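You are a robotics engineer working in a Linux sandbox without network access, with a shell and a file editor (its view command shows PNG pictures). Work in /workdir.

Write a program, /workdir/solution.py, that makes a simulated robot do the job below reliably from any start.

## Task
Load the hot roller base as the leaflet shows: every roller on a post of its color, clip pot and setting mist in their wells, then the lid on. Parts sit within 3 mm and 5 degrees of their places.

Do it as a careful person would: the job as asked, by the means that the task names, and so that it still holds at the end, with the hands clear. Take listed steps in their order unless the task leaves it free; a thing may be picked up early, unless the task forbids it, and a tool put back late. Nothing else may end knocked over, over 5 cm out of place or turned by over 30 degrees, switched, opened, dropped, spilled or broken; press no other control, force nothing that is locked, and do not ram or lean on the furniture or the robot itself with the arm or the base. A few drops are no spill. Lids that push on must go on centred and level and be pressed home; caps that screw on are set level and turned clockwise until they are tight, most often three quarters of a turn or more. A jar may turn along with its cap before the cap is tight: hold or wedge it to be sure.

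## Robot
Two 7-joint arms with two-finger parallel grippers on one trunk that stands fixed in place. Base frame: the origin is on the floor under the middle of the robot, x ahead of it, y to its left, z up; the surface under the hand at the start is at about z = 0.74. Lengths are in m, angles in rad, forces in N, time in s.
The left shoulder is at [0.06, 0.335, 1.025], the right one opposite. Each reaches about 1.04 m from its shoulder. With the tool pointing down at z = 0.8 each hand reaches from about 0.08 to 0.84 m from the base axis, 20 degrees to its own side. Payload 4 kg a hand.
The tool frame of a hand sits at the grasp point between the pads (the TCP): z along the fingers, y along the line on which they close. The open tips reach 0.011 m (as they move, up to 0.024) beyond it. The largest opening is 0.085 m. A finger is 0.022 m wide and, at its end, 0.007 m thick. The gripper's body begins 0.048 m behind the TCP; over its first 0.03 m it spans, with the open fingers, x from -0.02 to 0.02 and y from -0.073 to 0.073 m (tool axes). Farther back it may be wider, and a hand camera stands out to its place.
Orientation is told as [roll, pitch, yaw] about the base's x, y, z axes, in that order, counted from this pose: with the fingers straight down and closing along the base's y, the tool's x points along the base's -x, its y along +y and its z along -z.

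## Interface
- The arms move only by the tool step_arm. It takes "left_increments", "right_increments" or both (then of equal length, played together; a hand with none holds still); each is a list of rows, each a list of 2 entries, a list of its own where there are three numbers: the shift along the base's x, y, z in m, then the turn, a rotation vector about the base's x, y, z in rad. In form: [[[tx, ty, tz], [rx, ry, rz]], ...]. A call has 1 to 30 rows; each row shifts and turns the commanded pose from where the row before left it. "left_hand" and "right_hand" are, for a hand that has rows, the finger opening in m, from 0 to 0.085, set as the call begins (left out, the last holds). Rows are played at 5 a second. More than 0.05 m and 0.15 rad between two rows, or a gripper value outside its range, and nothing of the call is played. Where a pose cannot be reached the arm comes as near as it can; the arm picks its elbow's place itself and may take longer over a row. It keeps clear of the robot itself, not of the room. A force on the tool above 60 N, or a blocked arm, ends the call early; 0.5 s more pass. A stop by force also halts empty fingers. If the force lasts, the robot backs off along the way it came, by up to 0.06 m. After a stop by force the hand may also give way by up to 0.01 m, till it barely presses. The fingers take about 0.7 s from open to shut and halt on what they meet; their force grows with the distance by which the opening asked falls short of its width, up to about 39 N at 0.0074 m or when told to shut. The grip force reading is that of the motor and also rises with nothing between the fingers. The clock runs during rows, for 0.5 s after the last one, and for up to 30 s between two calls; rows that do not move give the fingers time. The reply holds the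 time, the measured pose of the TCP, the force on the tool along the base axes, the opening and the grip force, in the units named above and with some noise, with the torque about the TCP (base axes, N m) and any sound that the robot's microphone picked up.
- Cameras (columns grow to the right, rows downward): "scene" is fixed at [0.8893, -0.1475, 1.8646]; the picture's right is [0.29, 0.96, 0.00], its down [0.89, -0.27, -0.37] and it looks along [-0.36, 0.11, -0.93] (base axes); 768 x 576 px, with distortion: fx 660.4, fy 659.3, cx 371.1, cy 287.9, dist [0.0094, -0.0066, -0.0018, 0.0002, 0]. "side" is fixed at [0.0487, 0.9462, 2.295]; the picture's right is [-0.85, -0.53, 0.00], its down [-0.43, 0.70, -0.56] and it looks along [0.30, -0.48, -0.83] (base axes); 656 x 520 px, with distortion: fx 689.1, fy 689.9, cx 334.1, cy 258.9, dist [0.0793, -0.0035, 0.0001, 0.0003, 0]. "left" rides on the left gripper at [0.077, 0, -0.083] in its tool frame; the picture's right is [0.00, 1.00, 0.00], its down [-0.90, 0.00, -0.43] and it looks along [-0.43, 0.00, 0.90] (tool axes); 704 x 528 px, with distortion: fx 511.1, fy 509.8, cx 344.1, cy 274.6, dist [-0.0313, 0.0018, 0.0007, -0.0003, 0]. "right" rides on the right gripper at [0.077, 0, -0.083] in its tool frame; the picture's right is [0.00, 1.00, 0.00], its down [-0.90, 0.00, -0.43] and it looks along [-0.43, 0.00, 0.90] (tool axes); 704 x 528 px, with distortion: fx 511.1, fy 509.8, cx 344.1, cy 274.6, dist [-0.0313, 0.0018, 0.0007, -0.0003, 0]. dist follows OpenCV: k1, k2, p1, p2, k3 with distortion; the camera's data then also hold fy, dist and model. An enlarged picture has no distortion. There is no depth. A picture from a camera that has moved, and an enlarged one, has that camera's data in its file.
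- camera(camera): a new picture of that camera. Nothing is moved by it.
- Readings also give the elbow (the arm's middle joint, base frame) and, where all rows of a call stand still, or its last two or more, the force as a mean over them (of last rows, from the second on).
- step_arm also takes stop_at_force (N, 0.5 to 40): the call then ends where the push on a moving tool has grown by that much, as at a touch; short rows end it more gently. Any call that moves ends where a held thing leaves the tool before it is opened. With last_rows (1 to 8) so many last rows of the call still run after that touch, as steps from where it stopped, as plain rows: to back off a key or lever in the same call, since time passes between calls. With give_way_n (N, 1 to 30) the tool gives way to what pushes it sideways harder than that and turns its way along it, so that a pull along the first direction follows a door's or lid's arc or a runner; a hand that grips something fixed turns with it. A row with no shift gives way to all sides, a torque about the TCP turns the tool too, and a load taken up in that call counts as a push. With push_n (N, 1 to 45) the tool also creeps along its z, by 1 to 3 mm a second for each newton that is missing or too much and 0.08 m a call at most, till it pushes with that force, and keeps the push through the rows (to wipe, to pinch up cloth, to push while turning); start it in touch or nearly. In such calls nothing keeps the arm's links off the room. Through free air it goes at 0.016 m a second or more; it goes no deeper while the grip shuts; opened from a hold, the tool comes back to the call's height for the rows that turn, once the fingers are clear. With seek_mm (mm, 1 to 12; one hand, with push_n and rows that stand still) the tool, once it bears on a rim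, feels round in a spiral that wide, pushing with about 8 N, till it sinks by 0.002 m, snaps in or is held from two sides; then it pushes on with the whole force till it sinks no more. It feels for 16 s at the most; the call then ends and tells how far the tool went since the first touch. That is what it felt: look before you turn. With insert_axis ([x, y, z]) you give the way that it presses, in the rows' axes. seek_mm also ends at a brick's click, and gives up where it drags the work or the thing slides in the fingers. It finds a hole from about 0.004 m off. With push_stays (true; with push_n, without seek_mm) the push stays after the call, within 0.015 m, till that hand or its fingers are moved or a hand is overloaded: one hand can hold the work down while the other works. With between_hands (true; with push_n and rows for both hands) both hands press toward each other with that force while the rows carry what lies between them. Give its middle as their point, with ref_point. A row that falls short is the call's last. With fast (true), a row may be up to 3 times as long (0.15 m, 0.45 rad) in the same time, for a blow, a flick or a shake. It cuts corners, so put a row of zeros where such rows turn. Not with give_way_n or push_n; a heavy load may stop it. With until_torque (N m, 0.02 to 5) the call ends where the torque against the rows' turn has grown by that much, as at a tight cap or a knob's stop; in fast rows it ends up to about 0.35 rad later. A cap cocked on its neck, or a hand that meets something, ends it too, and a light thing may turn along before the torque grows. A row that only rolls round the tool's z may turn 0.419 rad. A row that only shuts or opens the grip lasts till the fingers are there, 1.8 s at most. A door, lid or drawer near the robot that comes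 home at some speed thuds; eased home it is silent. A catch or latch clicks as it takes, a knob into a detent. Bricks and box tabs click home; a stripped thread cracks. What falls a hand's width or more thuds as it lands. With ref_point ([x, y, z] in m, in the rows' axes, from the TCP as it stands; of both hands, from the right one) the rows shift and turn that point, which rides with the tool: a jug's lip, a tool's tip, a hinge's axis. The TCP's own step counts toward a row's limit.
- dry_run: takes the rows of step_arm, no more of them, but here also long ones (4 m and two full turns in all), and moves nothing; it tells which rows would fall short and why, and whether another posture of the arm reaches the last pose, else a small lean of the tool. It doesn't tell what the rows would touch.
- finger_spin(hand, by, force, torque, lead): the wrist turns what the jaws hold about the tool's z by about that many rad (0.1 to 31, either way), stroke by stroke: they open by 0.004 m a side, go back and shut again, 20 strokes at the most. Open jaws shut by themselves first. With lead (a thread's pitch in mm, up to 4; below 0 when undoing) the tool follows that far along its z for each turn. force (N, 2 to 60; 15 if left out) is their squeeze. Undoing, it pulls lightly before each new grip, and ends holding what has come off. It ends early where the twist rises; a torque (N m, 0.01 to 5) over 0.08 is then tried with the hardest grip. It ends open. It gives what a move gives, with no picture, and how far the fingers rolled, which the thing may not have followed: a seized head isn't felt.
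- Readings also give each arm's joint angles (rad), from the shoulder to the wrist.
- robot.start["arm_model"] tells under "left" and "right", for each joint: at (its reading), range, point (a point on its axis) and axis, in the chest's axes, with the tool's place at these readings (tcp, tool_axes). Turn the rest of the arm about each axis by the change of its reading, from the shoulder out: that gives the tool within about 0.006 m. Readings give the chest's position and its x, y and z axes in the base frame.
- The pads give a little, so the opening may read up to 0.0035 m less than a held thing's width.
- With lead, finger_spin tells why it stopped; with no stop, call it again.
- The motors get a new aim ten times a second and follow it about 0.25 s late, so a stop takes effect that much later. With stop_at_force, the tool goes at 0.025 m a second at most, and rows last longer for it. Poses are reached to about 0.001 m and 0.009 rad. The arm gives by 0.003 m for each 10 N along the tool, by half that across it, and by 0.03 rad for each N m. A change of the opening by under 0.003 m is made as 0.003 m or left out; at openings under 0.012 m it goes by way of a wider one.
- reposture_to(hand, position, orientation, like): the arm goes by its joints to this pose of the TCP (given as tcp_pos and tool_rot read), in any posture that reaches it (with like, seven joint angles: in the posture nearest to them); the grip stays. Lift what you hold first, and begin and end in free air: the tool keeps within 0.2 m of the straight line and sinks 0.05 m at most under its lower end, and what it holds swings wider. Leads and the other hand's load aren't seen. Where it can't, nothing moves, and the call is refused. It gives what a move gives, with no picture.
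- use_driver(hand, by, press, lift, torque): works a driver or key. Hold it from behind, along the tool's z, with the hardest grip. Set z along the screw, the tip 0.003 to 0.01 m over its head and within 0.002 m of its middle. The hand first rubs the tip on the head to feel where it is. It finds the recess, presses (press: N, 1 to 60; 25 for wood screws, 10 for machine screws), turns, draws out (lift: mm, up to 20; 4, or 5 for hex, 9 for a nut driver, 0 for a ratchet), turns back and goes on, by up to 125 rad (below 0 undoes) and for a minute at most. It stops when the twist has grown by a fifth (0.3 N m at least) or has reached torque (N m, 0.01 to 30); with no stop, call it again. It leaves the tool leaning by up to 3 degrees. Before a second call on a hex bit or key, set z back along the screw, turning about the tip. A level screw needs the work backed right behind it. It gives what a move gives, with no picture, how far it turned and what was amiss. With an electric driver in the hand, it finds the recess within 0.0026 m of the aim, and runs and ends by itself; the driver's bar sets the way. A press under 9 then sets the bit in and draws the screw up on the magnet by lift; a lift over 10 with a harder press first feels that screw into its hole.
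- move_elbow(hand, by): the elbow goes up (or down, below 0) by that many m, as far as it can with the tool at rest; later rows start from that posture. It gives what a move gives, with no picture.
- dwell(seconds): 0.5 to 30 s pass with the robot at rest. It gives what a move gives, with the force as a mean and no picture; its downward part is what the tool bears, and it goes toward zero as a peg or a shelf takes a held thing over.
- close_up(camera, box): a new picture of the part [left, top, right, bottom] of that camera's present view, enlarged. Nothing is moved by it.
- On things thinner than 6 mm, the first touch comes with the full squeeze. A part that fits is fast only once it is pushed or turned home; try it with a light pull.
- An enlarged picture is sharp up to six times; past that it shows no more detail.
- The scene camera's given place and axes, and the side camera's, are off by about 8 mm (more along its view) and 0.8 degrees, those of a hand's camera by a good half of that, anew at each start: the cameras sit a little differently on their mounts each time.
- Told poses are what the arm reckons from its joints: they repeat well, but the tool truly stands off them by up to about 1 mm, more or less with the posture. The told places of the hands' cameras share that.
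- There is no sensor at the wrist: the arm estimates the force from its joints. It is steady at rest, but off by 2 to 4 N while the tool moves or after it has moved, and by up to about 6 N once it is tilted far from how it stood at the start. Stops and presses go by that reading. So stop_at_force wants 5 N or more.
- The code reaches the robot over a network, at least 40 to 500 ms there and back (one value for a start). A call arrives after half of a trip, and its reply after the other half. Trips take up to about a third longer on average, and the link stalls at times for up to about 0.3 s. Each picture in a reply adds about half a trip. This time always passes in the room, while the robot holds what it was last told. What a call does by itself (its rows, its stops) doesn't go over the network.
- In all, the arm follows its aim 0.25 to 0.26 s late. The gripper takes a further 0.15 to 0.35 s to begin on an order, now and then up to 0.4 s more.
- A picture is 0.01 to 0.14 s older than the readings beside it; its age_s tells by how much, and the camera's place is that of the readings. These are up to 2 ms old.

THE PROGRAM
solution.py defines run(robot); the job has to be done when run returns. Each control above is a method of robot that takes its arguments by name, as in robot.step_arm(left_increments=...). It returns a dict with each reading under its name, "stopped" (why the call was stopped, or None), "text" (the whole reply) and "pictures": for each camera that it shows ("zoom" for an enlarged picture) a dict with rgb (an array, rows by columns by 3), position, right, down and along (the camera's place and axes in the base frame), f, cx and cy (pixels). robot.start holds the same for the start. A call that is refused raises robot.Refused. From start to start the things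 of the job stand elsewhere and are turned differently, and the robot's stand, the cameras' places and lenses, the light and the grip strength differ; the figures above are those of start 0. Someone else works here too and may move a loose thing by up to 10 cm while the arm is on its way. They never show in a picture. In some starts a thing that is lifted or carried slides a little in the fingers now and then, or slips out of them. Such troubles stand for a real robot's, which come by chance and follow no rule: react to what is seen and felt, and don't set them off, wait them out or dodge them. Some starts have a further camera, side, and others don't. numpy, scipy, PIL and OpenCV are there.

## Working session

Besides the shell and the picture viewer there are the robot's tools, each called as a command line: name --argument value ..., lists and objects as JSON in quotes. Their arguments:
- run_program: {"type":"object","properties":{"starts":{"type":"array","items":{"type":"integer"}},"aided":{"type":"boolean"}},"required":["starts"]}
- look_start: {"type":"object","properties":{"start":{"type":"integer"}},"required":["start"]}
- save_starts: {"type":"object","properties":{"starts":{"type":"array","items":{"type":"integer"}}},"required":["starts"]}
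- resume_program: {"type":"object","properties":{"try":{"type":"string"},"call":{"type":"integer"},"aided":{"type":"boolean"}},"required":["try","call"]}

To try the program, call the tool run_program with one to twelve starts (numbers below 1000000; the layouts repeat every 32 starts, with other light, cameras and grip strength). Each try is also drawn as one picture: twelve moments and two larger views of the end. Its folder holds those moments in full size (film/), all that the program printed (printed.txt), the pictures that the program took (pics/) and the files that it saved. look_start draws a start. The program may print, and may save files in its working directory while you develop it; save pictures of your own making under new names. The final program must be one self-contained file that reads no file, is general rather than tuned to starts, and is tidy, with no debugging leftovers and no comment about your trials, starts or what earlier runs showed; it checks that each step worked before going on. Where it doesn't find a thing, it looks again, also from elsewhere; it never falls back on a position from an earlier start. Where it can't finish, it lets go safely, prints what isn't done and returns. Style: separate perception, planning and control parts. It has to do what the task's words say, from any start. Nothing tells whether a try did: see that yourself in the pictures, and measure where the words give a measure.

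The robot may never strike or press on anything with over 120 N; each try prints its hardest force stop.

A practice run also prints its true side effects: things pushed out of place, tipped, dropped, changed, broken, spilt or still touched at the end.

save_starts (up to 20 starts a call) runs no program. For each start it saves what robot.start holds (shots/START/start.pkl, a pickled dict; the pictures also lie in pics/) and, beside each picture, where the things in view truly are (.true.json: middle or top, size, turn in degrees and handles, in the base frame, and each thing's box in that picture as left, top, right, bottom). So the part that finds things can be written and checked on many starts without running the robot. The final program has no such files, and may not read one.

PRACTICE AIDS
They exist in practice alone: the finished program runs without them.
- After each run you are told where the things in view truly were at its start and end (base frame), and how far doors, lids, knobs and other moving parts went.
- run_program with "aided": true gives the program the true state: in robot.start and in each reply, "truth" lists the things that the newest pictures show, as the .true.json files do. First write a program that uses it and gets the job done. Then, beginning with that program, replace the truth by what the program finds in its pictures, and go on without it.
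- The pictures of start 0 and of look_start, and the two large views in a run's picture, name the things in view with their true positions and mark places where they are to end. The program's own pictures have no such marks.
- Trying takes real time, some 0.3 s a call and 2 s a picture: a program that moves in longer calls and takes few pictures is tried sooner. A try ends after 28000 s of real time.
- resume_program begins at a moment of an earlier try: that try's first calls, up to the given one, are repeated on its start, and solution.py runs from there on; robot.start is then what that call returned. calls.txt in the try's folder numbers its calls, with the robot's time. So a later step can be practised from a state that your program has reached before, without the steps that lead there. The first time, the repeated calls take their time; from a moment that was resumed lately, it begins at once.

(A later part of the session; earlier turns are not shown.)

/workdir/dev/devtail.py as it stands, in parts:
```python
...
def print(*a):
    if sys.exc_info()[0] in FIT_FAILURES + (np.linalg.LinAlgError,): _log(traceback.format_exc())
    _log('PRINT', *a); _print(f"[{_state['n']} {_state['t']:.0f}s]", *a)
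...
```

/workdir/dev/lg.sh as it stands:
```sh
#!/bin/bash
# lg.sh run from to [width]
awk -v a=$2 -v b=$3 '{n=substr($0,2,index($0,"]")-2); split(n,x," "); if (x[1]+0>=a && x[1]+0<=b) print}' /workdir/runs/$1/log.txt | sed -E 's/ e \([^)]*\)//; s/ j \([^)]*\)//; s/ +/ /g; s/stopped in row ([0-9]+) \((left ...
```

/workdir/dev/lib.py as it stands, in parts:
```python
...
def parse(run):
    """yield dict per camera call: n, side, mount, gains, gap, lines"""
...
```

```bash
cd /workdir && sed -n 331,610p src/e_*.py; cat dev/devtail.py | head -120
```

```text
    def choose_rescue(self, thing, bare):
        """The arm, the part, the grasp and the spots: for the part itself, or else for a neighbour in the way."""
        scene, arms = self.scene, self.both_arms()
        near = [other for other in scene.without(thing).things if np.linalg.norm(other.middle - thing.middle) < 0.09]
        near.sort(key=lambda other: np.linalg.norm(other.middle - thing.middle))
        for part, least_clearance in [(thing, -0.001), (thing, -0.004), *((other, -0.001) for other in near)]:
            away = [spot for spot in bare if part is thing or np.linalg.norm(spot - thing.middle) > 0.12]
            spots = choose_spots([arm.reach for arm in arms], scene, part.kind, away)
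            for arm in arms:
                plan = plan_rescue(arm.reach, scene, part, spots, self.tried, least_clearance)
                if plan:
                    return arm, part, plan, spots
        raise Setback("the hand cannot get at a part")

    def reach_for_fallen(self, thing, plan):
        """Lower the open fingers round a fallen part."""
        arm = self.arm
        room = np.clip(ROOM_TO_LEAVE + 2 * (plan.clearance - 0.001), 0.004, ROOM_TO_TAKE)
        self.go(plan.tool.shifted(way_out(plan.tool) * APPROACH + UP * 0.04), plan.width + room)
        shift = follow_fallen(self.look(), self.scene, thing)
        if shift is None:
            raise Setback("a fallen part has rolled on")
        thing.pose, tool = thing.pose.shifted(shift), plan.tool.shifted(shift)
        before = tool.shifted(way_out(tool) * APPROACH)
        blocked = arm.feel_to(before, TOUCH_FORCE) and arm.pose.p[2] > before.p[2] + 0.003
        if not blocked and arm.feel_to(tool, TOUCH_FORCE):
            # The fingers may come to rest on the tray's rim and still reach down to the part's middle.
            blocked = arm.pose.p[2] > tool.p[2] + 0.008
            arm.ease_off()
        if blocked:
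            raise Setback("the fingers met something on the way down")

    # ---- rollers, pot and mist --------------------------------------------------------

    def put_in(self, kind):
        """Put one part of this kind into one of its slots."""
        scene = self.scene
        self.put_in_order(kind)
        if scene.open_slots(kind):
            slot = scene.next_slot(kind)
            self.fetch(slot)
            self.insert(slot)

    def choose(self, slot, avoid):
        """The arm, the part and the grasp that suit the slot best."""
        scene = self.scene
        for arm in self.both_arms():
            plans = [(thing, plan_fetch(arm.reach, scene, thing, slot, avoid.get(thing, ())))
                     for thing in scene.loose(slot.kind)]
            plans = [(thing, plan) for thing, plan in plans if plan and plan.clearance > -0.002]
            if plans:
                return (arm, *max(plans, key=lambda item: item[1].merit))
        if scene.loose(slot.kind):
            self.rescue(scene.loose(slot.kind)[0])
        raise Setback("none was to be had where it stood")

    def fetch(self, slot):
        """Take a part for the slot, after a close look at it and at what stands round it."""
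        scene, kind, avoid = self.scene, slot.kind, {}
        opening = 2 * kind.radius + ROOM_TO_TAKE
        for _ in range(8):
            arm, thing, plan = self.choose(slot, avoid)
            self.use(arm)
            top = thing.pose.p
            self.go(plan.tool.shifted(UP * (HOVER + kind.grip)), opening)
            if thing not in note_things(scene, self.look()):
                if len(avoid.setdefault(thing, [])) > 1 and thing in scene.things:
                    scene.things.remove(thing)
                avoid[thing].append(tool_angles(arm.pose.R)[0])
                continue
            tool = plan.tool.shifted(thing.pose.p - top)
            clearance = Obstacles(scene, thing).clearance(tool.apply(hand_points(opening)))
            if (np.linalg.norm(thing.pose.p - top) < 0.008 and clearance > min(plan.clearance - 0.001, 0.003)
                    and self.reach_for(thing, tool)):
                break
        else:
            raise Setback("it is not where it was seen")
        scene.things.remove(thing)
        self.mishap = thing.middle
        self.close_on(kind, thing.pose, 2 * kind.radius)
        self.mishap = None
        self.measure_hold(track_held)

    def reach_for(self, thing, tool):
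        """Lower the open fingers round an upright part. Returns whether it is still there."""
        arm, kind = self.arm, thing.kind
        arm.move(tool.shifted(UP * (kind.grip + 0.032)), step=0.02)
        top = track_top(self.look(), kind, thing.pose.p, 0.002)
        if top is None or np.linalg.norm(top - thing.pose.p) > 0.003:
            return False
        if arm.feel_to(tool, TOUCH_FORCE) and arm.pose.p[2] > tool.p[2] + 0.003:
            raise Setback("the fingers met something on the way down")
        fit = track_held_top(self.look(), kind, thing.pose)
        if fit.support(0) < 0.5 or np.linalg.norm((fit.pose.p - thing.pose.p)[:2]) > 0.005:
            return False
        thing.pose = Pose(fit.pose.p)
        return True

    def measure_hold(self, track):
        view = self.arm.look()
        fit = track(view, self.load.kind, view.tool @ self.load.hold)
        if fit.support(0) < 0.5:
            raise Setback("it does not sit in the fingers as it should")
        self.load.hold = view.tool.inverse() @ fit.pose

    def measure_hold_aside(self, side):
        """Measure the hold beside the base, where no ring of its own colour lies behind the part."""
        arm, base = self.arm, self.scene.base
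        place = base.apply([0.06 * side, 0.12 * np.sign(base.local(arm.reach.shoulder)[1]), 0])
        self.go(arm.reach.nearest(Pose([*place[:2], self.clear_height()], arm.pose.R)))
        self.measure_hold(track_held)

    def sight_slot(self, slot):
        """Bring the held part up to its slot and see that both are as thought. Returns the heading."""
        arm, scene, kind = self.arm, self.scene, slot.kind
        confirmed = False
        for _ in range(6):
            hold, seat = self.load.hold, scene.base.apply(slot.seat)
            plan = plan_upright(arm.reach, Obstacles(scene, slot), kind, hold, seat, ROOM_TO_LEAVE)
            if plan is None or plan.clearance < -0.002:
                raise Setback("the hand has no room at its place")
            heading = tool_angles(plan.tool.R)[0]
            stand_off = turn(UP * heading) @ [-STAND_OFF, 0, carrying_height(scene.table, kind) - seat[2]]
            view = self.look_from(arm.reach.nearest(plan.tool.shifted(stand_off)))
            if not (self.follow_base(view) or confirmed):
                self.search_base()
                confirmed = np.linalg.norm(scene.base.apply(slot.seat) - seat) < 0.003
            elif has_slid(arm.view_of(view.picture), kind, view.tool @ hold):
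                self.measure_hold_aside(0)
            else:
                return heading
        raise Setback("it will not stay put over its place")

    def lower_into(self, slot, heading, offset):
        """Lower the held part onto its slot. Returns whether it went all the way in."""
        arm, scene, kind = self.arm, self.scene, slot.kind
        seat = scene.base.apply(slot.seat)
        depth = slot.entry + kind.height - slot.seat[2]
        tool = upright_tool(self.load.hold, seat + offset, heading)
        self.go(tool.shifted(UP * (carrying_height(scene.table, kind) - seat[2])))
        arm.settle(tool.shifted(UP * (depth + 0.007)))
        for force in (TOUCH_FORCE, SEATING_FORCE):
            arm.feel_to(tool.shifted(-UP * 0.004), force)
            self.measure_hold(track_held_top)
            tool = upright_tool(self.load.hold, seat + offset, heading)
            miss = (arm.pose @ self.load.hold).p - seat
            if np.linalg.norm(miss[:2]) > 0.0045 or miss[2] > depth - 0.004 and arm.force[2] > 4:
                break
            if miss[2] < 0.003:
                return not base_has_moved(self.look(), scene)
        return False

    def insert(self, slot):
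        """Put the held part into its slot, let go once it is home, and see that it sits there."""
        arm, scene = self.arm, self.scene
        for attempt in range(4):
            heading = self.sight_slot(slot)
            miss = turn(UP * (heading + self.misses * deg(137))) @ [0.002 * (attempt > 1), 0, 0]
            if self.lower_into(slot, heading, miss):
                break
            self.misses += 1
            self.measure_hold_aside((-1) ** attempt)
        else:
            raise Setback("it does not go in")
        self.let_go()
        scene.filled.add(slot)
        arm.rise(self.clear_height() + 0.01, step=0.025)
        if slot_is_filled(self.look(), scene.base, slot) is False:
            scene.filled.remove(slot)
            self.mishap = arm.pose.p
            raise Setback("it did not stay in its place")

    # ---- the lid ----------------------------------------------------------------------

    def search_lid(self):
        """Find the lid: level on the table, or however it has come to rest."""
        scene = self.scene
        height = scene.table + LID_HEIGHT
        for arm in self.both_arms():
            self.use(arm)
            for place in ([] if scene.lid is None else [scene.lid.p]) + search_places(arm.reach, height):
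                view = self.look_at(place, 0.36)
                fit = find_lid(view, height)
                for guess in [] if fit else find_handles(view, height + 0.03)[:2]:
                    views = self.look_round(guess.p - UP * 0.03, 0.35)
                    fit = views and locate_lid(views, view, guess)
                    if fit:
                        break
                if fit:
                    scene.lid = fit.pose
                    return
        raise Setback("it is not to be seen")

    def put_lid_on(self):
        scene = self.scene
        self.use(min(self.arms, key=lambda arm: 0 if scene.lid is None else np.linalg.norm(scene.lid.p - arm.reach.shoulder)))
        self.search_lid()
        if not lid_is_home(scene.base, scene.lid):
            self.fetch_lid()
            self.seat_lid()
        self.check_lid()

    def fetch_lid(self):
        scene = self.scene
        plans = ((arm, plan_lid(arm.reach, scene)) for arm in self.both_arms())
        arm, plan = next((item for item in plans if item[1]), (None, None))
        if plan is None:
            raise Setback("it is out of reach")
        self.use(arm)
        grip, width = plan
        self.go((scene.lid @ grip).shifted(UP * 0.07), width + 0.02)
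        fit = track_lid([self.look()], scene.lid, 0.003)
        if fit.support(0) < 0.5:
            raise Setback("it is not where it was seen")
        scene.lid = fit.pose
        tool = scene.lid @ grip
        arm.settle(tool.shifted(scene.lid.axis * 0.03))
        if arm.feel_to(tool, TOUCH_FORCE) and arm.pose.p[2] > tool.p[2] + 0.006:
            raise Setback("the fingers met something on the way down")
        self.close_on(None, scene.lid, width)

    def seat_lid(self):
        arm, scene, load = self.arm, self.scene, self.load
        for _ in range(4):
            place = plan_lid_place(arm.reach, scene, load.hold.inverse())
            if place is None:
                raise Setback("the base is out of reach")
            view = self.look_from((place @ load.hold.inverse()).shifted(UP * lid_lift(scene.table, place)))
            if not self.follow_base(view):
                self.search_base()
                continue
            for height in (0.045, 0.02):
                view = arm.look()
                load.hold = view.tool.inverse() @ track_held_lid(view, view.tool @ load.hold).pose
                self.follow_base(view)
                place = min(lid_places(scene.base), key=place.angle_to)
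                tool = place @ load.hold.inverse()
                if arm.feel_to(tool.shifted(UP * height), TOUCH_FORCE) and arm.force[2] > 4:
                    break
                arm.settle(tool.shifted(UP * height), angle=0.004)
            else:
                arm.feel_to(tool.shifted(-UP * 0.004), SEATING_FORCE)
            if arm.pose.p[2] - tool.p[2] < 0.004:
                break
        else:
            raise Setback("it does not go on")
        self.let_go()
        scene.lid = place
        arm.rise(arm.pose.p[2] + 0.06, step=0.02)

    def check_lid(self):
        scene = self.scene
        fit = track_lid(self.look_round(scene.lid.p - UP * 0.04, 0.35) or [self.look_at(scene.lid.p, 0.30)],
                        scene.lid, 0.003, free_tilt=True)
        scene.lid = fit.pose
        if fit.support(0) < 0.5 or not lid_is_home(scene.base, scene.lid):
            raise Setback("it does not sit in its place")
        self.lid_is_on = True


def run(robot):
    job = Job(robot)
    try:
        job.run()
    except Stuck as reason:
        print(f"Giving up: {reason}.")
    job.free_hand()
    try:
        job.park()
    except Setback as setback:
        print(f"Parking: {setback}.")
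    print("Not done: " + ", ".join(job.left_to_do()) if job.left_to_do() else "The base is loaded and the lid is on.")


# ---- development logging ----
import functools, time, traceback, sys
_LOG = []
_state = dict(n=0, t=0.0, truth={})
def _log(*a):
    _LOG.append(f"[{_state['n']:3d} {_state['t']:6.1f}] " + ' '.join(str(x) for x in a))
def _f(v, k=1000, d=1): return '(' + ' '.join(f'{x*k:.{d}f}' for x in np.ravel(v)) + ')'
class _Spy:
    def __init__(s, r):
        s.r = r; s.start = r.start; s.Refused = r.Refused; s._truth(r.start)
    def _truth(s, r):
        T = r.get('truth') or []
        _state['now'] = T
        for t in T:
            old = _state['truth'].setdefault(t['name'], [])
            key = (*t['centre'], t['tilt'])
            if not any(np.abs(np.array(key[:3]) - o[:3]).max() < 0.0025 and abs(key[3] - o[3]) < 3 for o in old):
                old.append(np.array(key))
                if _state['n']: _log('    TRUTH', t['name'], t['centre'], 'yaw', t['yaw'], 'tilt', t['tilt'])
    def __getattr__(s, name):
        def call(**k):
            try: r = getattr(s.r, name)(**k)
            except s.r.Refused as e:
                _log('REFUSED', name, str(e)[:200]); raise
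            _state['n'] += 1; _state['t'] = r.get('time_s', _state['t'])
            if name == 'step_arm':
                side = 'left' if 'left_increments' in k else 'right'
                extra = [l for l in r['text'].split('\n') if not l.startswith(('left_', 'right_', 'chest', 'time', 'truth')) and 'allow a turn' not in l and l.strip()]
                aim = _state.setdefault(side, np.array(s.start[side + '_tcp_pos'])) + np.sum([x[0] for x in k[side + '_increments']], 0)
                e = np.array(r[side + '_tcp_pos']) - aim
                _state[side] = np.array(r[side + '_tcp_pos']) if r['stopped'] or extra else aim
                _log(side[0], 'e', _f(e), len(k[side + '_increments']), 'F' if 'stop_at_force' in k else '', _f(r[side + '_tcp_pos']), 'f', _f(r[side + '_force'], 1), 'gap', r[side + '_finger_gap'], 'j', _f(r[side + '_joint angles'],1), r['stopped'] or '', ' '.join(extra)[:150])
            else:
                if name == 'reposture_to':
                    _state[k['hand']] = np.array(r[k['hand'] + '_tcp_pos'])
                    _log(name, k['hand'], _f(r[k['hand'] + '_tcp_pos']), 'j', _f(r[k['hand'] + '_joint angles'], 1), r['stopped'] or '')
                else: _log(name, *k.values()); s._truth(r)
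            return r
        return call
def _wrap(name, show, owner=None):
    f = getattr(owner, name) if owner else globals()[name]
    @functools.wraps(f)
    def g(*a, **k):
        r = f(*a, **k)
        try: _log('  ', name, show(r, *a, **k))
        except ZeroDivisionError: pass
        except Exception as e: _log('  ', name, 'logerr', repr(e))
        return r
    setattr(owner, name, g) if owner else globals().__setitem__(name, g)
def _fit(f): return 'None' if f is None else f"{_f(f.pose.p)} yaw {np.degrees(f.pose.yaw):.2f} ax {_f(f.pose.axis[:2],57.3)} hits {int(f.hits.sum())}/{int(f.seen.sum())} first {int(f.hits[0])}/{int(f.seen[0])}"
for _n in ('find_base', 'find_lid', 'track_lid'): _wrap(_n, lambda r, *a, **k: _fit(r))
_wrap('track_held', lambda r, v, k, e: f"{k.name} {_fit(r)} d {_f((r.pose.p-e.p)@v.tool.R)}")
_wrap('track_held_lid', lambda r, v, e: f"{_fit(r)} {r.hits} {r.seen} d {_f((r.pose.p-e.p)@e.R)} sp {_f(r.spread,1000,2)}")
_wrap('track_held_top', lambda r, v, k, e: f"{k.name} {_fit(r)} d {_f((r.pose.p-e.p)@v.tool.R)}")
_wrap('base_has_moved', lambda r, v, s: f"{r} {_fit(track_base(v, s, s.base, 0.002))}")
_wrap('has_slid', lambda r, *a: r)
_wrap('slot_is_filled', lambda r, v, b, s: f"{SLOTS.index(s)} {r}" if r is not (s in _state['job'].scene.filled) or sys._getframe(2).f_code.co_name=='insert' else 1/0)
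_init = Job.__init__
def _new_init(s, r): _state['job'] = s; _init(s, r)
Job.__init__ = _new_init
_wrap('white_balance', lambda r, p: _f(r,1,3))
_wrap('solve_mount', lambda r, v, b: f"n {len(v)} {_f(r[0])} base {_f(r[1].p)} {np.degrees(r[1].yaw):.2f} err {r[2]:.2f}")
_wrap('note_things', lambda r, s, v: f"shown {len(r)} known " + ''.join(str(len(s.loose(k))) for k in KINDS))
_wrap('lid_is_home', lambda r, b, l: f"{r} {_f(((b @ LID_ON_BASE).inverse() @ l).p)} yaw {np.degrees(wrap(l.yaw-b.yaw,0,np.pi)):.2f} lean {np.degrees(l.lean):.2f}")
_wrap('locate_lid', lambda r, *a: 'None' if r is None else _fit(r) + f' centre {_f(r.pose.apply(-UP*0.054))} tilt {np.degrees(r.pose.lean):.0f}')
_wrap('follow_base', lambda r, j, v: f"{r} {_f(j.scene.base.p)} {np.degrees(j.scene.base.yaw):.2f}", Job)
_wrap('choose', lambda r, j, s, *a: f"slot {SLOTS.index(s)} {r[0].side} {r[1].kind.name} {_f(r[1].pose.p)} angles {_f(tool_angles(r[2].tool.R),57.3,0)} clear {r[2].clearance*1000:.1f}", Job)
_wrap('find_patches', lambda r, v, s, k: f"{k.colour} {' '.join(_f(p,1000,0) for p in r)}" if r else 1/0)
_wrap('locate_part', lambda r, v, s, k, p: f"{k.name} near {_f(p,1000,0)} -> " + ('None' if r is None else f"mid {_f(r.middle)} ax {_f(r.pose.axis,1,2)}"))
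_wrap('shares', lambda r, *a: _f(r,1,2), Silhouettes)
_wrap('dot_contrast', lambda r, *a: f'{r:.2f}')
_wrap('follow_fallen', lambda r, *a: 'None' if r is None else _f(r))
_wrap('find_on_deck', lambda r, *a: ' '.join(t.kind.name + _f(t.pose.p) for t in r) if r else 1/0)
_wrap('choose_spots', lambda r, re, s, k, b: f'{len(r)} of {len(b)}')
_wrap('plan_rescue', lambda r, re, s, t, *a: 'None' if r is None else f"{_f(r.tool.p)} angles {_f(re.angles(r.tool),57.3,0)} w {r.width*1000:.0f} clear {r.clearance*1000:.1f} stand {57.3*standing_tilt(r.tool.inverse()@t.pose):.0f}")
_wrap('plan_set_down', lambda r, re, s, l, *a: 'None' if r is None else f"{_f(r.tool.p)} angles {_f(re.angles(r.tool),57.3,0)} clear {r.clearance*1000:.1f} ax {_f((r.tool@l.hold).axis,1,2)}")
_locate = locate_part
def locate_part(views, scene, kind, place):
    import json
    pose = lambda p: None if p is None else [p.p.tolist(), p.R.tolist()]
    with open('locate.jsonl', 'a') as f:
        f.write(json.dumps(dict(n=_state['n'], kind=kind.name, place=place.tolist(), base=pose(scene.base), lid=pose(scene.lid), back=float(scene.back),
                                filled=[SLOTS.index(s) for s in scene.filled], things=[(t.kind.name, pose(t.pose)) for t in scene.things],
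                                eyes=[v.pose.p.tolist() for v in views])) + '\n')
    return _locate(views, scene, kind, place)
_print = print
def print(*a):
    if sys.exc_info()[0] in FIT_FAILURES + (np.linalg.LinAlgError,): _log(traceback.format_exc())
    _log('PRINT', *a); _print(f"[{_state['n']} {_state['t']:.0f}s]", *a)
_run = run
def run(robot):
    t0 = time.process_time()
    try: _run(_Spy(robot))
    except Exception:
        _log(traceback.format_exc()); _print(traceback.format_exc()[-700:])
    _print(f"calls {_state['n']} sim {_state['t']:.0f} cpu {time.process_time()-t0:.0f}")
    open('log.txt', 'w').write('\n'.join(_LOG) + '\n')
_put_lid_on = Job.put_lid_on
def _saving_put_lid_on(job):
    if 'saved' not in _state:
        _state['saved'] = True
        import json
        pose = lambda p: None if p is None else [p.p.tolist(), p.R.tolist()]
        json.dump(dict(n=_state['n'], arm=job.arm.side, mounts=[a.mount.tolist() for a in job.arms], gains=[a.gains.tolist() for a in job.arms],
                       base=pose(job.scene.base), lid=pose(job.scene.lid), back=float(job.scene.back)), open('state.json', 'w'))
    _put_lid_on(job)
Job.put_lid_on = _saving_put_lid_on
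```

```bash
cd /workdir && awk '{n=substr($0,2,index($0,"]")-2); split(n,x," "); if (x[1]+0>=211 && x[1]+0<=250) print}' runs/017_start77/log.txt | cut -c1-260; grep -c REFUSED runs/017_*/log.txt runs/015_*/log.txt
```

```text
[211  375.0] l e (-0.3 -0.0 0.2) 11  (465.0 -0.6 1068.4) f (-0.1 1.1 0.5) gap 0.0848 j (0.6 0.4 -0.2 1.3 0.2 1.3 -0.9)  
[212  375.0] camera left
[212  375.0]    note_things shown 1 known 14411
[212  375.0]    choose_spots 20 of 1406
[212  375.0]    plan_set_down (548.6 45.7 801.1) angles (12 60 -0) clear 20.0 ax (-0.00 -0.00 1.00)
[212  375.0]    plan_rescue (546.5 174.0 770.1) angles (-2 -30 -0) w 37 clear 5.4 stand 60
[212  375.0] REFUSED reposture_to it found no way there; nothing moved
[213  379.6] reposture_to left (505.8 87.4 1034.4) j (0.5 0.2 -0.0 1.8 0.0 0.7 0.0) 
[213  379.6] REFUSED reposture_to it found no way there; nothing moved
[214  383.3] l e (-1.3 -0.3 0.5) 10  (544.7 173.6 1000.3) f (-0.5 1.3 1.8) gap 0.0848 j (0.1 1.0 -0.3 0.6 0.1 2.0 -0.4)  
[215  384.6] l e (-2.6 -0.3 100.5) 4  (544.7 173.6 1000.3) f (-0.5 1.5 1.7) gap 0.0495 j (0.1 1.0 -0.3 0.6 0.1 2.0 -0.4)  left hand out of reach, approached as far as the arm can: row 1 (row 1: joint 6 at its end (1 is at the shoulder); short by 0.034 m and 0.
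[215  384.6] PRINT the large roller: the left arm fell short of a pose; trying again
[216  389.0] reposture_to left (491.3 184.6 1050.8) j (0.3 0.1 -0.0 1.9 -0.0 0.8 0.0) 
[217  389.9] l e (0.0 0.6 0.3) 2  (490.7 185.5 1050.8) f (1.0 -0.4 0.1) gap 0.0851 j (0.3 0.1 -0.0 1.9 -0.0 0.8 0.0)  
[218  389.9] camera left
[218  389.9]    note_things shown 7 known 04411
[218  389.9]    find_patches purple (520 174 759)
[219  395.1] reposture_to left (488.9 84.8 1000.5) j (0.6 0.5 0.0 1.4 0.1 1.3 1.3) 
[220  396.0] l e (-0.5 0.2 -0.8) 2  (488.6 86.1 961.8) f (-0.1 -0.4 1.3) gap 0.0851 j (0.6 0.5 0.0 1.4 0.1 1.2 1.3)  
[221  396.0] camera left
[222  397.0] l e (-0.4 0.2 0.3) 2  (488.7 86.1 1001.1) f (0.6 0.8 0.3) gap 0.0851 j (0.6 0.5 0.0 1.4 0.1 1.3 1.3)  
[223  401.4] reposture_to left (609.3 142.7 1000.4) j (0.3 0.8 0.0 0.8 -0.0 1.7 0.0) 
[224  402.4] l e (-0.8 0.4 -1.2) 2  (608.5 142.4 961.0) f (0.9 1.1 1.1) gap 0.0851 j (0.3 0.8 0.0 0.9 -0.0 1.6 0.0)  
[225  402.4] camera left
[226  403.4] l e (-0.1 0.4 0.2) 2  (609.2 142.4 1001.0) f (-1.4 0.6 1.6) gap 0.0851 j (0.3 0.8 0.0 0.8 -0.0 1.7 0.0)  
[227  407.7] reposture_to left (551.4 263.3 999.8) j (0.1 0.5 0.0 1.3 -0.2 1.3 -1.2) 
[228  408.7] l e (0.3 -0.3 0.1) 2  (551.8 262.2 962.0) f (0.2 0.4 1.9) gap 0.0851 j (0.1 0.5 0.0 1.4 -0.2 1.2 -1.2)  
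[229  408.7] camera left
[229  408.7]    note_things shown 4 known 04411
[229  408.7]    note_things shown 4 known 04411
[229  408.7]    note_things shown 3 known 04411
[229  408.7]    dot_contrast 0.00
[229  408.7]    dot_contrast 0.26
[229  408.7]    shares (0.96 0.00)
[229  408.7]    locate_part large roller near (520 174 759) -> mid (520.3 174.9 758.7) ax (1.00 -0.03 0.00)
[230  411.7] l e (-0.0 -0.3 1.1) 2  (551.5 262.2 1001.1) f (0.8 0.1 -0.6) gap 0.0851 j (0.1 0.5 0.0 1.3 -0.2 1.3 -1.2)  
[231  416.3] reposture_to left (465.9 360.2 1069.5) j (-0.1 0.1 -0.0 1.7 -0.0 1.2 0.1) 
[232  417.3] l e (-0.0 -0.4 -0.6) 2  (466.0 360.2 1068.4) f (1.2 -0.3 0.7) gap 0.0851 j (-0.1 0.1 -0.0 1.7 -0.0 1.2 0.1)  
[233  417.3] camera left
[233  417.3]    note_things shown 3 known 14411
[234  420.7] l e (0.6 -1.4 -1.0) 11  (466.2 -1.5 1068.4) f (0.6 0.1 -0.1) gap 0.0851 j (0.6 0.4 -0.2 1.3 0.2 1.3 -0.9)  
[235  420.7] camera left
[235  420.7]    note_things shown 1 known 14411
[235  420.7]    choose_spots 20 of 1403
[235  420.7]    plan_set_down (431.3 73.6 768.1) angles (-24 -0 0) clear 20.0 ax (-0.41 -0.91 0.00)
[235  420.7]    plan_rescue (520.3 174.9 764.1) angles (88 -0 -0) w 62 clear 20.0 stand -90
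[236  425.3] l e (0.9 0.2 -0.3) 13  (520.0 176.3 900.5) f (-0.4 1.2 0.8) gap 0.0752 j (0.4 0.6 0.1 1.6 -0.1 1.0 -1.8)  
[237  426.7] l e (0.9 -0.4 -0.2) 4  (520.4 173.7 834.1) f (0.1 0.7 1.7) gap 0.0752 j (0.4 0.7 0.1 1.7 -0.1 0.8 -1.8)  
[238  426.7] camera left
[238  426.7]    shares (0.97 0.00)
[238  426.7]    follow_fallen (0.0 0.0 0.0)
[239  429.2] l e (1.2 -0.3 -0.8) 9 F (519.9 175.3 793.2) f (0.4 0.2 3.4) gap 0.0752 j (0.4 0.7 0.1 1.7 -0.1 0.7 -1.8)  
[240  430.9] l e (0.7 -0.0 -0.5) 6 F (519.0 175.4 764.1) f (-0.5 1.3 2.5) gap 0.0752 j (0.4 0.8 0.1 1.7 -0.1 0.6 -1.8)  
[241  432.8] l e (0.7 -0.1 -0.2) 5  (519.0 175.3 764.4) f (0.0 2.3 1.8) gap 0.0617 j (0.4 0.8 0.1 1.7 -0.1 0.6 -1.8)  
[242  434.8] l e (0.9 0.1 -0.3) 7  (519.2 175.5 899.8) f (1.2 0.8 0.8) gap 0.0617 j (0.4 0.6 0.1 1.6 -0.1 1.0 -1.8)  
[242  434.8]    plan_set_down (431.3 74.1 768.7) angles (12 -0 0) clear 18.4 ax (0.21 -0.98 -0.00)
[243  437.9] l e (0.4 0.1 -0.5) 12  (430.1 74.4 899.7) f (1.6 1.7 -0.5) gap 0.0617 j (0.4 0.5 -0.2 1.7 0.1 0.9 -0.9)  
[244  439.6] l e (-0.3 0.1 -1.1) 6  (430.7 74.9 787.9) f (0.5 1.0 1.4) gap 0.0617 j (0.5 0.7 -0.2 1.8 0.2 0.6 -1.0)  
[245  441.8] l e (0.9 -0.1 2.7) 6 F (432.6 74.7 764.2) f (1.4 0.3 2.2) gap 0.0617 j (0.5 0.7 -0.2 1.8 0.2 0.6 -1.0) stopped in row 6 (left hand): the force on the tool changed by as much as was asked; the commanded pose now lies on the row's line, as far along
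[246  442.7] l e (-0.5 0.3 -0.3) 2  (432.1 75.0 765.4) f (-0.2 0.4 2.0) gap 0.0617 j (0.5 0.7 -0.2 1.8 0.2 0.6 -1.0)  
[247  444.4] l e (-0.4 0.3 -0.2) 4  (432.2 75.0 765.5) f (-0.1 0.4 2.4) gap 0.07 j (0.5 0.7 -0.2 1.8 0.2 0.6 -1.0)  
[248  446.6] l e (-0.4 0.2 0.7) 8  (432.2 74.9 900.8) f (-0.1 1.4 -1.5) gap 0.07 j (0.5 0.5 -0.2 1.7 0.1 0.9 -0.9)  
[249  449.0] l e (-0.8 -0.1 0.3) 9  (405.5 92.0 1050.2) f (-0.2 -0.5 0.2) gap 0.0851 j (0.3 -0.0 -0.3 1.9 -0.0 0.8 0.0)  
[250  449.0] camera left
[250  449.0]     TRUTH large hot roller [0.434, 0.076, 0.759] yaw -168.0 tilt 90
[250  449.0]    note_things shown 1 known 04411
[250  449.0]    find_patches purple (434 76 759)
runs/017_start66/log.txt:0
runs/017_start68/log.txt:0
runs/017_start69/log.txt:0
runs/017_start71/log.txt:0
runs/017_start72/log.txt:0
runs/017_start74/log.txt:1
runs/017_start76/log.txt:0
runs/017_start77/log.txt:6
runs/017_start78/log.txt:0
runs/017_start79/log.txt:0
runs/015_start32/log.txt:5
runs/015_start35/log.txt:0
runs/015_start41/log.txt:5
runs/015_start43/log.txt:6
```

```bash
cd /workdir && ls runs | tail -30; ls dev; cat dev/drophook.py; python3 -m pyflakes --version; awk 'length>120' src/*.py | wc -l; awk 'length>125' src/*.py
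```

```text
012_start14
012_start15
012_start2
012_start3
012_start6
012_start7
012_start8
012_start9
013_start32
013_start33
013_start35
013_start38
013_start41
013_start43
014_start0
015_start32
015_start35
015_start41
015_start43
016_start32
017_start66
017_start68
017_start69
017_start71
017_start72
017_start74
017_start76
017_start77
017_start78
017_start79
b1.py
b2.py
b3.py
b4.py
b5.py
ba.py
c1.py
cam0.py
cols.py
devtail.py
drophook.py
ed.py
ev.sh
fitbase.py
h1.py
h2.py
h3.py
h4.py
h5.py
h6.py
io_.py
l1.py
lg.sh
lib.py
lidhook.py
m0.npy
m1.png
m2.png
m3.png
meas.py
mini.py
mklid.py
mont.py
p1.py
panel.py
prof.py
r1.py
r2.py
rect.py
rect2.py
s1.py
s2.py
s3.py
show.py
swinghook.py
t.png
t1.py
t2.png
t2.py
t3.py
t4.py
t5.py
t6.py
t7.py
t8.py
tile.py
z.py

# ---- development: drop parts on purpose ----
_insert = Job.insert
_dropped = set()
def _drop_insert(job, slot):
    arm, scene, kind = job.arm, job.scene, slot.kind
    rng = _state.setdefault('rng', np.random.default_rng(int(abs(arm.robot.start['left_joint angles'][1]) * 1e5) + SEED))
    key = SLOTS.index(slot)
    if key not in _dropped:
        _dropped.add(key)
        if rng.random() < (0.95 if kind.cap else P_DROP):
            a, b = arm.pose.p, scene.base.apply(slot.seat)
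            u = rng.choice([0, rng.random(), 1], p=[0.3, 0.35, 0.35])
            p = a + u * (b - a) + rng.normal(size=3) * 0.015
            h, t, r = tool_angles(arm.pose.R)
            job.go(arm.reach.nearest(Pose([p[0], p[1], a[2]], tool_axes(h + rng.normal() * 0.3, t + rng.uniform(-0.3, 0.4), rng.uniform(-0.25, 0.25)))))
            arm.release(arm.gripped + 0.006)
            _log('DROP', kind.name, _f(arm.pose.p))
            raise Setback('DROPPED')
    return _insert(job, slot)
Job.insert = _drop_insert
SEED, P_DROP = 0, 0.3
9
             & (level[:, inner - margin] - level[:, inner + margin] > np.minimum(7, 2 + 0.12 * rgb.max(-1)[:, inner - margin]))
        self.use(min(self.arms, key=lambda arm: 0 if scene.lid is None else np.linalg.norm(scene.lid.p - arm.reach.shoulder)))
python3.13: No module named pyflakes
```

```bash
cd /workdir && for r in 017_start74 017_start77 015_start32 015_start41 015_start43; do echo == $r; grep -n -B1 -A2 REFUSED runs/$r/log.txt | sed -E 's/ e \([^)]*\)//; s/ +/ /g' | cut -c1-170; done
```

```text
== 017_start74
184-[113 199.3] l 3 (421.4 271.7 1000.5) f (1.4 -2.8 -2.9) gap 0.037 j (1.7 0.6 1.8 2.1 -0.4 0.9 -0.5) 
185:[113 199.3] REFUSED reposture_to it found no way there; nothing moved
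186-[114 207.6] reposture_to left (419.3 141.7 1000.9) j (1.6 -0.0 1.1 2.1 0.0 0.6 0.0) 
187-[115 211.3] reposture_to left (416.7 13.0 1000.2) j (0.8 0.2 0.0 1.9 -0.0 0.6 0.0) 
== 017_start77
270-[169 292.2] l 4 (676.1 168.9 1000.3) f (0.9 1.3 -0.4) gap 0.037 j (0.3 0.7 -0.1 1.1 0.3 1.2 2.9) 
271:[169 292.2] REFUSED reposture_to it found no way there; nothing moved
272-[170 301.2] reposture_to left (547.6 325.5 1000.5) j (0.0 0.2 0.0 1.9 -0.0 0.6 0.0) 
273:[170 301.2] REFUSED reposture_to it found no way there; nothing moved
274-[171 305.3] l 10 (419.9 483.7 1000.2) f (1.5 -1.2 -0.6) gap 0.037 j (-1.7 0.7 -0.6 2.2 -1.1 1.1 2.6) 
275-[172 306.6] l 3 (419.6 481.5 925.9) f (-0.1 -1.7 0.7) gap 0.037 j (-1.6 0.9 -0.6 2.2 -1.1 1.0 2.8) 
--
339-[212 375.0] plan_rescue (546.5 174.0 770.1) angles (-2 -30 -0) w 37 clear 5.4 stand 60
340:[212 375.0] REFUSED reposture_to it found no way there; nothing moved
341-[213 379.6] reposture_to left (505.8 87.4 1034.4) j (0.5 0.2 -0.0 1.8 0.0 0.7 0.0) 
342:[213 379.6] REFUSED reposture_to it found no way there; nothing moved
343-[214 383.3] l 10 (544.7 173.6 1000.3) f (-0.5 1.3 1.8) gap 0.0848 j (0.1 1.0 -0.3 0.6 0.1 2.0 -0.4) 
344-[215 384.6] l 4 (544.7 173.6 1000.3) f (-0.5 1.5 1.7) gap 0.0495 j (0.1 1.0 -0.3 0.6 0.1 2.0 -0.4) left hand out of reach, approached as far as the arm can: row 1 (ro
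--
441-[276 497.4] l 4 (438.5 51.8 1000.0) f (-0.5 1.5 1.1) gap 0.037 j (0.7 0.6 -0.0 1.2 0.2 1.6 0.6) 
442:[276 497.4] REFUSED reposture_to it found no way there; nothing moved
443-[277 501.1] reposture_to left (498.6 53.3 1000.3) j (0.6 0.3 0.0 1.8 -0.0 0.6 0.0) 
444:[277 501.1] REFUSED reposture_to it found no way there; nothing moved
445-[278 506.7] l 10 (558.0 53.2 999.9) f (1.0 -1.5 0.0) gap 0.0363 j (1.7 0.8 1.0 2.0 -1.7 -0.4 0.6) 
446-[279 507.9] l 3 (559.2 54.1 926.8) f (0.5 -2.2 -0.7) gap 0.0363 j (1.6 1.0 0.9 2.1 -1.5 -0.4 0.2) 
== 015_start32
75-[ 44 83.8] l 3 (527.9 408.4 1000.3) f (-1.5 -0.1 -0.2) gap 0.0364 j (1.9 -0.4 1.8 2.0 0.7 0.7 -0.6) 
76:[ 44 83.8] REFUSED reposture_to it found no way there; nothing moved
77-[ 45 85.4] l 4 (549.4 408.8 999.8) f (-2.9 0.3 -0.1) gap 0.0364 j (1.9 -0.5 1.8 1.9 0.8 0.8 -0.3) 
78-[ 46 86.6] l 3 (551.1 408.1 926.1) f (-1.4 0.5 -0.6) gap 0.0364 j (2.1 -0.5 2.0 2.0 1.0 0.5 -0.5) 
--
266-[160 270.6] l 4 (551.1 122.8 1000.3) f (0.2 -0.1 -2.1) gap 0.0368 j (0.3 0.5 0.0 1.3 -0.3 1.3 -1.6) 
267:[160 270.6] REFUSED reposture_to it found no way there; nothing moved
268-[161 276.1] l 22 (437.3 -249.7 1000.3) f (-5.2 1.8 2.9) gap 0.0368 j (1.3 0.7 0.1 1.9 2.4 0.9 -2.8) 
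269-[162 277.3] l 3 (436.9 -251.1 925.9) f (-6.1 1.1 3.5) gap 0.0368 j (1.2 0.9 -0.1 1.9 2.4 1.1 -2.9) 
--
458-[276 454.9] l 4 (510.4 -54.2 998.9) f (-0.4 -0.8 -2.0) gap 0.0304 j (0.5 0.6 0.0 1.2 -0.4 1.2 -2.2) 
459:[276 454.9] REFUSED reposture_to it found no way there; nothing moved
460-[277 461.5] l 25 (407.3 -251.4 999.5) f (-4.0 1.7 1.8) gap 0.0304 j (1.2 0.6 0.1 2.0 2.7 0.7 -2.9) 
461-[278 462.7] l 3 (405.3 -253.3 927.0) f (-4.4 1.1 1.8) gap 0.0304 j (1.1 0.8 -0.2 2.0 2.7 0.9 -2.9) 
--
870-[534 915.6] l 4 (708.6 262.1 1000.5) f (-0.8 0.5 -0.3) gap 0.0248 j (-0.1 0.9 0.0 0.6 -0.4 1.6 -1.5) 
871:[534 915.6] REFUSED reposture_to it found no way there; nothing moved
872-[535 921.5] l 23 (369.8 -255.4 999.4) f (-4.7 1.0 1.0) gap 0.0248 j (1.2 0.6 -0.1 2.0 2.5 0.8 -2.7) 
873-[536 922.7] l 3 (368.8 -256.5 927.7) f (-4.5 0.4 2.4) gap 0.0248 j (1.1 0.8 -0.3 2.0 2.6 1.0 -2.8) 
--
1096-[679 1167.0] l 4 (366.3 -213.8 1000.3) f (-1.1 -0.2 -1.1) gap 0.0295 j (1.2 0.8 -0.0 0.9 0.4 1.5 1.6) 
1097:[679 1167.0] REFUSED reposture_to it found no way there; nothing moved
1098-[680 1171.5] l 19 (574.0 162.2 1000.7) f (-3.2 0.6 1.8) gap 0.0295 j (-0.5 0.7 -0.3 1.9 -1.3 1.1 2.4) 
1099-[681 1173.0] l 4 (571.5 160.9 919.1) f (-4.6 1.5 1.5) gap 0.0295 j (-0.5 0.8 -0.3 1.9 -1.4 1.0 2.6) 
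== 015_start41
197-[119 266.1] l 4 (401.7 -183.6 999.7) f (-1.4 -1.6 -0.1) gap 0.0361 j (0.7 0.9 -0.0 0.7 -0.5 1.7 -1.3) 
198:[119 266.1] REFUSED reposture_to it found no way there; nothing moved
199-[120 271.7] l 22 (416.3 -50.6 999.0) f (-2.2 -1.1 0.6) gap 0.0361 j (-0.4 0.8 -1.3 1.9 -0.1 0.5 1.3) 
200-[121 273.1] l 3 (414.3 -49.7 927.2) f (-1.7 -1.7 1.3) gap 0.0361 j (-0.4 1.0 -1.2 2.0 -0.0 0.3 1.3) 
--
409-[249 516.2] l 4 (376.0 601.5 1000.9) f (0.7 -1.9 0.5) gap 0.0364 j (0.1 0.5 0.1 2.2 -1.9 -1.2 0.6) 
410:[249 516.2] REFUSED reposture_to it found no way there; nothing moved
411-[250 520.8] l 17 (380.5 -23.5 1001.0) f (-1.0 -1.0 -1.2) gap 0.0364 j (-0.1 0.7 -1.2 1.6 -2.9 -1.1 1.1) 
412-[251 522.3] l 4 (379.8 -24.4 911.0) f (-1.2 -1.5 -0.4) gap 0.0364 j (-0.1 0.9 -1.2 1.7 -2.7 -0.9 1.0) 
--
795-[440 962.8] l 4 (652.0 82.4 1000.1) f (-0.6 -1.9 -1.8) gap 0.0291 j (0.5 0.9 -0.1 0.7 -2.7 -1.6 -0.1) 
796:[440 962.8] REFUSED reposture_to it found no way there; nothing moved
797-[441 967.2] l 17 (419.9 113.6 999.8) f (1.5 -0.8 -1.4) gap 0.0291 j (0.3 0.3 -0.4 1.6 -3.0 -1.2 -2.2) 
798-[442 968.8] l 4 (419.7 113.7 912.8) f (0.4 -3.4 -2.1) gap 0.0291 j (0.3 0.5 -0.4 1.8 -2.9 -1.0 -2.2) 
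--
895-[503 1102.0] l 4 (374.4 33.9 1000.3) f (-0.9 -1.0 0.4) gap 0.0308 j (0.6 0.5 -0.0 1.4 -0.2 1.5 -0.6) 
896:[503 1102.0] REFUSED reposture_to it found no way there; nothing moved
897-[504 1106.8] l 19 (417.4 -170.9 1000.1) f (0.0 -1.8 2.6) gap 0.0308 j (-0.2 1.2 -1.4 1.8 0.3 0.1 1.0) 
898-[505 1108.2] l 3 (416.2 -171.3 925.9) f (-0.7 -0.7 3.9) gap 0.0308 j (-0.2 1.4 -1.3 1.9 0.4 0.1 1.1) 
--
1651-[934 1930.5] l 4 (504.7 335.4 999.9) f (-1.4 -1.3 -1.9) gap 0.0297 j (-0.1 0.5 0.0 1.4 -0.2 1.5 -0.7) 
1652:[934 1930.5] REFUSED reposture_to it found no way there; nothing moved
1653-[935 1936.3] l 24 (419.5 -172.7 999.3) f (0.8 -0.4 2.5) gap 0.0297 j (-0.2 1.4 -1.5 1.8 0.9 0.2 0.6) 
1654-[936 1938.0] l 4 (417.5 -171.6 918.6) f (-0.2 -0.4 2.0) gap 0.0297 j (-0.2 1.5 -1.4 1.9 0.9 0.1 0.7) 
== 015_start43
1273-[815 1758.5] l 4 (825.2 333.2 1000.3) f (3.5 1.2 -1.8) gap 0.0364 j (0.1 1.0 -0.0 0.4 0.4 1.4 2.2) 
1274:[815 1758.5] REFUSED reposture_to it found no way there; nothing moved
1275-[816 1764.4] l 20 (435.0 490.7 1000.9) f (2.3 -3.0 -2.4) gap 0.0364 j (-1.4 0.5 -0.3 2.1 -1.1 1.2 2.5) 
1276-[817 1766.0] l 4 (434.9 492.2 907.0) f (3.0 -3.3 -2.1) gap 0.0364 j (-1.4 0.8 -0.3 2.1 -1.2 1.0 2.8) 
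--
1375-[880 1911.8] l 4 (360.0 242.8 1001.4) f (2.1 0.5 -3.4) gap 0.0364 j (1.2 0.4 -0.0 2.2 -2.2 -1.4 0.4) 
1376:[880 1911.8] REFUSED reposture_to it found no way there; nothing moved
1377-[881 1917.8] l 24 (369.7 -47.6 1001.2) f (2.7 -0.9 -2.5) gap 0.0364 j (1.1 0.4 -0.0 1.6 -2.6 -1.1 -1.6) 
1378-[882 1919.5] l 4 (368.0 -46.2 912.3) f (1.5 -1.5 -1.6) gap 0.0364 j (1.1 0.5 -0.0 1.8 -2.5 -0.9 -1.8) 
--
1824-[1160 2479.1] l 4 (358.2 623.3 1000.2) f (0.2 -0.1 -2.5) gap 0.0244 j (-0.9 0.3 0.0 1.7 -0.3 1.2 -1.4) 
1825:[1160 2479.1] REFUSED reposture_to it found no way there; nothing moved
1826-[1161 2484.0] l 19 (386.2 254.0 1000.3) f (0.1 0.5 -1.5) gap 0.0244 j (0.8 0.6 -0.5 2.2 1.1 1.7 -3.0) 
1827-[1162 2485.8] l 3 (385.4 255.8 924.5) f (2.2 0.7 -1.9) gap 0.0244 j (1.2 0.8 0.0 2.3 1.1 1.3 -3.1) 
--
2046-[1300 2766.0] l 4 (509.7 360.2 999.7) f (0.3 0.2 -0.4) gap 0.0244 j (-0.2 0.2 -0.2 1.9 0.1 0.7 2.8) 
2047:[1300 2766.0] REFUSED reposture_to it found no way there; nothing moved
2048-[1301 2769.1] l 23 (532.5 395.7 999.1) f (1.1 -0.9 -0.1) gap 0.0244 j (-0.6 1.1 -1.7 1.2 1.2 2.0 3.1) left hand out of reach, approached as far as the arm can: row 9
2049-[1301 2769.1] PRINT the small roller: the left arm fell short of a pose; trying again
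--
2128-[1354 2918.4] l 4 (512.0 307.7 1001.0) f (1.3 -0.8 -1.7) gap 0.0248 j (-0.0 0.2 0.1 1.8 2.8 -0.9 0.2) 
2129:[1354 2918.4] REFUSED reposture_to it found no way there; nothing moved
2130-[1355 2923.1] l 18 (377.0 586.7 1000.1) f (1.6 2.1 -1.2) gap 0.0248 j (1.0 1.3 1.6 2.2 2.9 -0.5 1.9) 
2131-[1356 2924.5] l 3 (374.0 589.0 926.4) f (3.2 1.4 -3.1) gap 0.0248 j (0.9 1.5 1.5 2.2 2.7 -0.4 2.0) 
--
2485-[1580 3401.9] l 4 (549.7 395.1 1000.6) f (-0.2 -0.5 0.0) gap 0.03 j (0.0 0.9 -0.0 0.8 0.3 2.0 0.5) 
2486:[1580 3401.9] REFUSED reposture_to it found no way there; nothing moved
2487-[1581 3406.8] l 19 (576.5 472.3 1000.7) f (2.1 -1.9 -0.9) gap 0.03 j (1.0 0.7 1.2 2.0 0.5 0.4 -1.5) 
2488-[1582 3408.2] l 3 (577.7 473.5 923.0) f (1.7 0.4 -3.4) gap 0.03 j (0.9 0.9 1.1 2.0 0.5 0.2 -1.6) 
```

```bash
cd /workdir && ls shots | sort -n | tr '\n' ' '; echo; ls runs | tr '\n' ' '; echo; cat dev/ed.py; cat dev/ev.sh
```

```text
0 1 2 3 4 5 6 7 8 9 10 11 12 13 14 15 
002_start1 003_start0 004_start0 005_start0 006_start11 006_start13 006_start14 006_start3 006_start6 006_start8 007_start0 007_start13 007_start14 007_start8 008_start0 009_start0 010_start1 010_start13 010_start14 010_start2 010_start4 010_start8 011_start1 011_start13 011_start4 011_start5 012_start0 012_start10 012_start11 012_start12 012_start14 012_start15 012_start2 012_start3 012_start6 012_start7 012_start8 012_start9 013_start32 013_start33 013_start35 013_start38 013_start41 013_start43 014_start0 015_start32 015_start35 015_start41 015_start43 016_start32 017_start66 017_start68 017_start69 017_start71 017_start72 017_start74 017_start76 017_start77 017_start78 017_start79 

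def sub(path, old, new):
    path='/workdir/'+path
    s=open(path).read(); assert s.count(old)==1,(path,old[:60],s.count(old)); open(path,'w').write(s.replace(old,new))
def between(path, start, end, new):
    path='/workdir/'+path
    s=open(path).read(); assert s.count(start)==1,(path,start,s.count(start)); i=s.index(start); j=s.index(end,i) if end else len(s); open(path,'w').write(s[:i]+new+s[j:])
A,B,C,D,E='src/a_model.py','src/b_perception.py','src/c_planning.py','src/d_control.py','src/e_job.py'
#!/bin/bash
# ev.sh run from to : recovery events only
dev/lg.sh $1 $2 $3 ${4:-135} | grep -E "PRINT|DROP|TRUTH|locate_part|shares|dot_con|plan_rescue|plan_set_down|choose_spots|follow_fallen|on_deck|REFUSED|Error|short|find_patches" | sed -E 's/^\[ ?([0-9]+) [0-9.]+\]/\1/; s/ hot roller| roller//; s/TRUTH/T/'
```

```bash
cd /workdir && cat > dev/unused.py <<'EOF'
import ast, sys, re, collections
src = open(sys.argv[1]).read()
tree = ast.parse(src)
names = collections.Counter()
for n in ast.walk(tree):
    if isinstance(n, ast.Name) and isinstance(n.ctx, ast.Load): names[n.id] += 1
    if isinstance(n, ast.Attribute) and isinstance(n.ctx, ast.Load): names[n.attr] += 1
def targets(t):
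    if isinstance(t, ast.Name): yield t.id
    elif isinstance(t, (ast.Tuple, ast.List)):
        for e in t.elts: yield from targets(e)
    elif isinstance(t, ast.Starred): yield from targets(t.value)
    elif isinstance(t, ast.Attribute): yield t.attr
for n in ast.walk(tree):
    if isinstance(n, (ast.FunctionDef, ast.ClassDef)) and not names[n.name] and not n.name.startswith('__') and n.name != 'run': print('unused def', n.name, n.lineno)
    if isinstance(n, ast.Assign):
        for t in n.targets:
            for x in targets(t):
                if not names[x] and x != '_': print('unused name', x, n.lineno)
    if isinstance(n, ast.AnnAssign) and not names[n.target.id]: print('unused field', n.target.id, n.lineno)
    if isinstance(n, (ast.Import, ast.ImportFrom)):
        for a in n.names:
            if not names[(a.asname or a.name)]: print('unused import', a.name)
    if isinstance(n, ast.FunctionDef):
        loads = {m.id for m in ast.walk(n) if isinstance(m, ast.Name) and isinstance(m.ctx, ast.Load)}
        stores = {m.id for m in ast.walk(n) if isinstance(m, ast.Name) and isinstance(m.ctx, ast.Store)}
        for a in n.args.args:
            if a.arg not in loads and a.arg not in ('self', 'cls'): print('unused arg', n.name, a.arg)
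        for s in stores - loads - {'_'}: print('unused local', n.name, s)
import builtins
defined = set(dir(builtins))
for n in ast.walk(tree):
    if isinstance(n, ast.Name) and isinstance(n.ctx, ast.Store): defined.add(n.id)
    if isinstance(n, (ast.FunctionDef, ast.ClassDef)): defined.add(n.name)
    if isinstance(n, ast.arg): defined.add(n.arg)
    if isinstance(n, ast.alias): defined.add(n.asname or n.name)
    if isinstance(n, ast.ExceptHandler) and n.name: defined.add(n.name)
for n in ast.walk(tree):
    if isinstance(n, ast.Name) and n.id not in defined: print('undefined', n.id, n.lineno)
for i, l in enumerate(src.split('\n'), 1):
    if len(l) > 120: print('long', i, len(l))
    if l != l.rstrip(): print('trailing', i)
EOF
cat src/[a-e]_*.py > /tmp/clean.py && python3 dev/unused.py /tmp/clean.py
```

```text
long 528 127
long 712 123
long 923 121
long 968 121
long 1103 124
long 1117 125
long 1217 122
long 1658 122
long 2255 126
```

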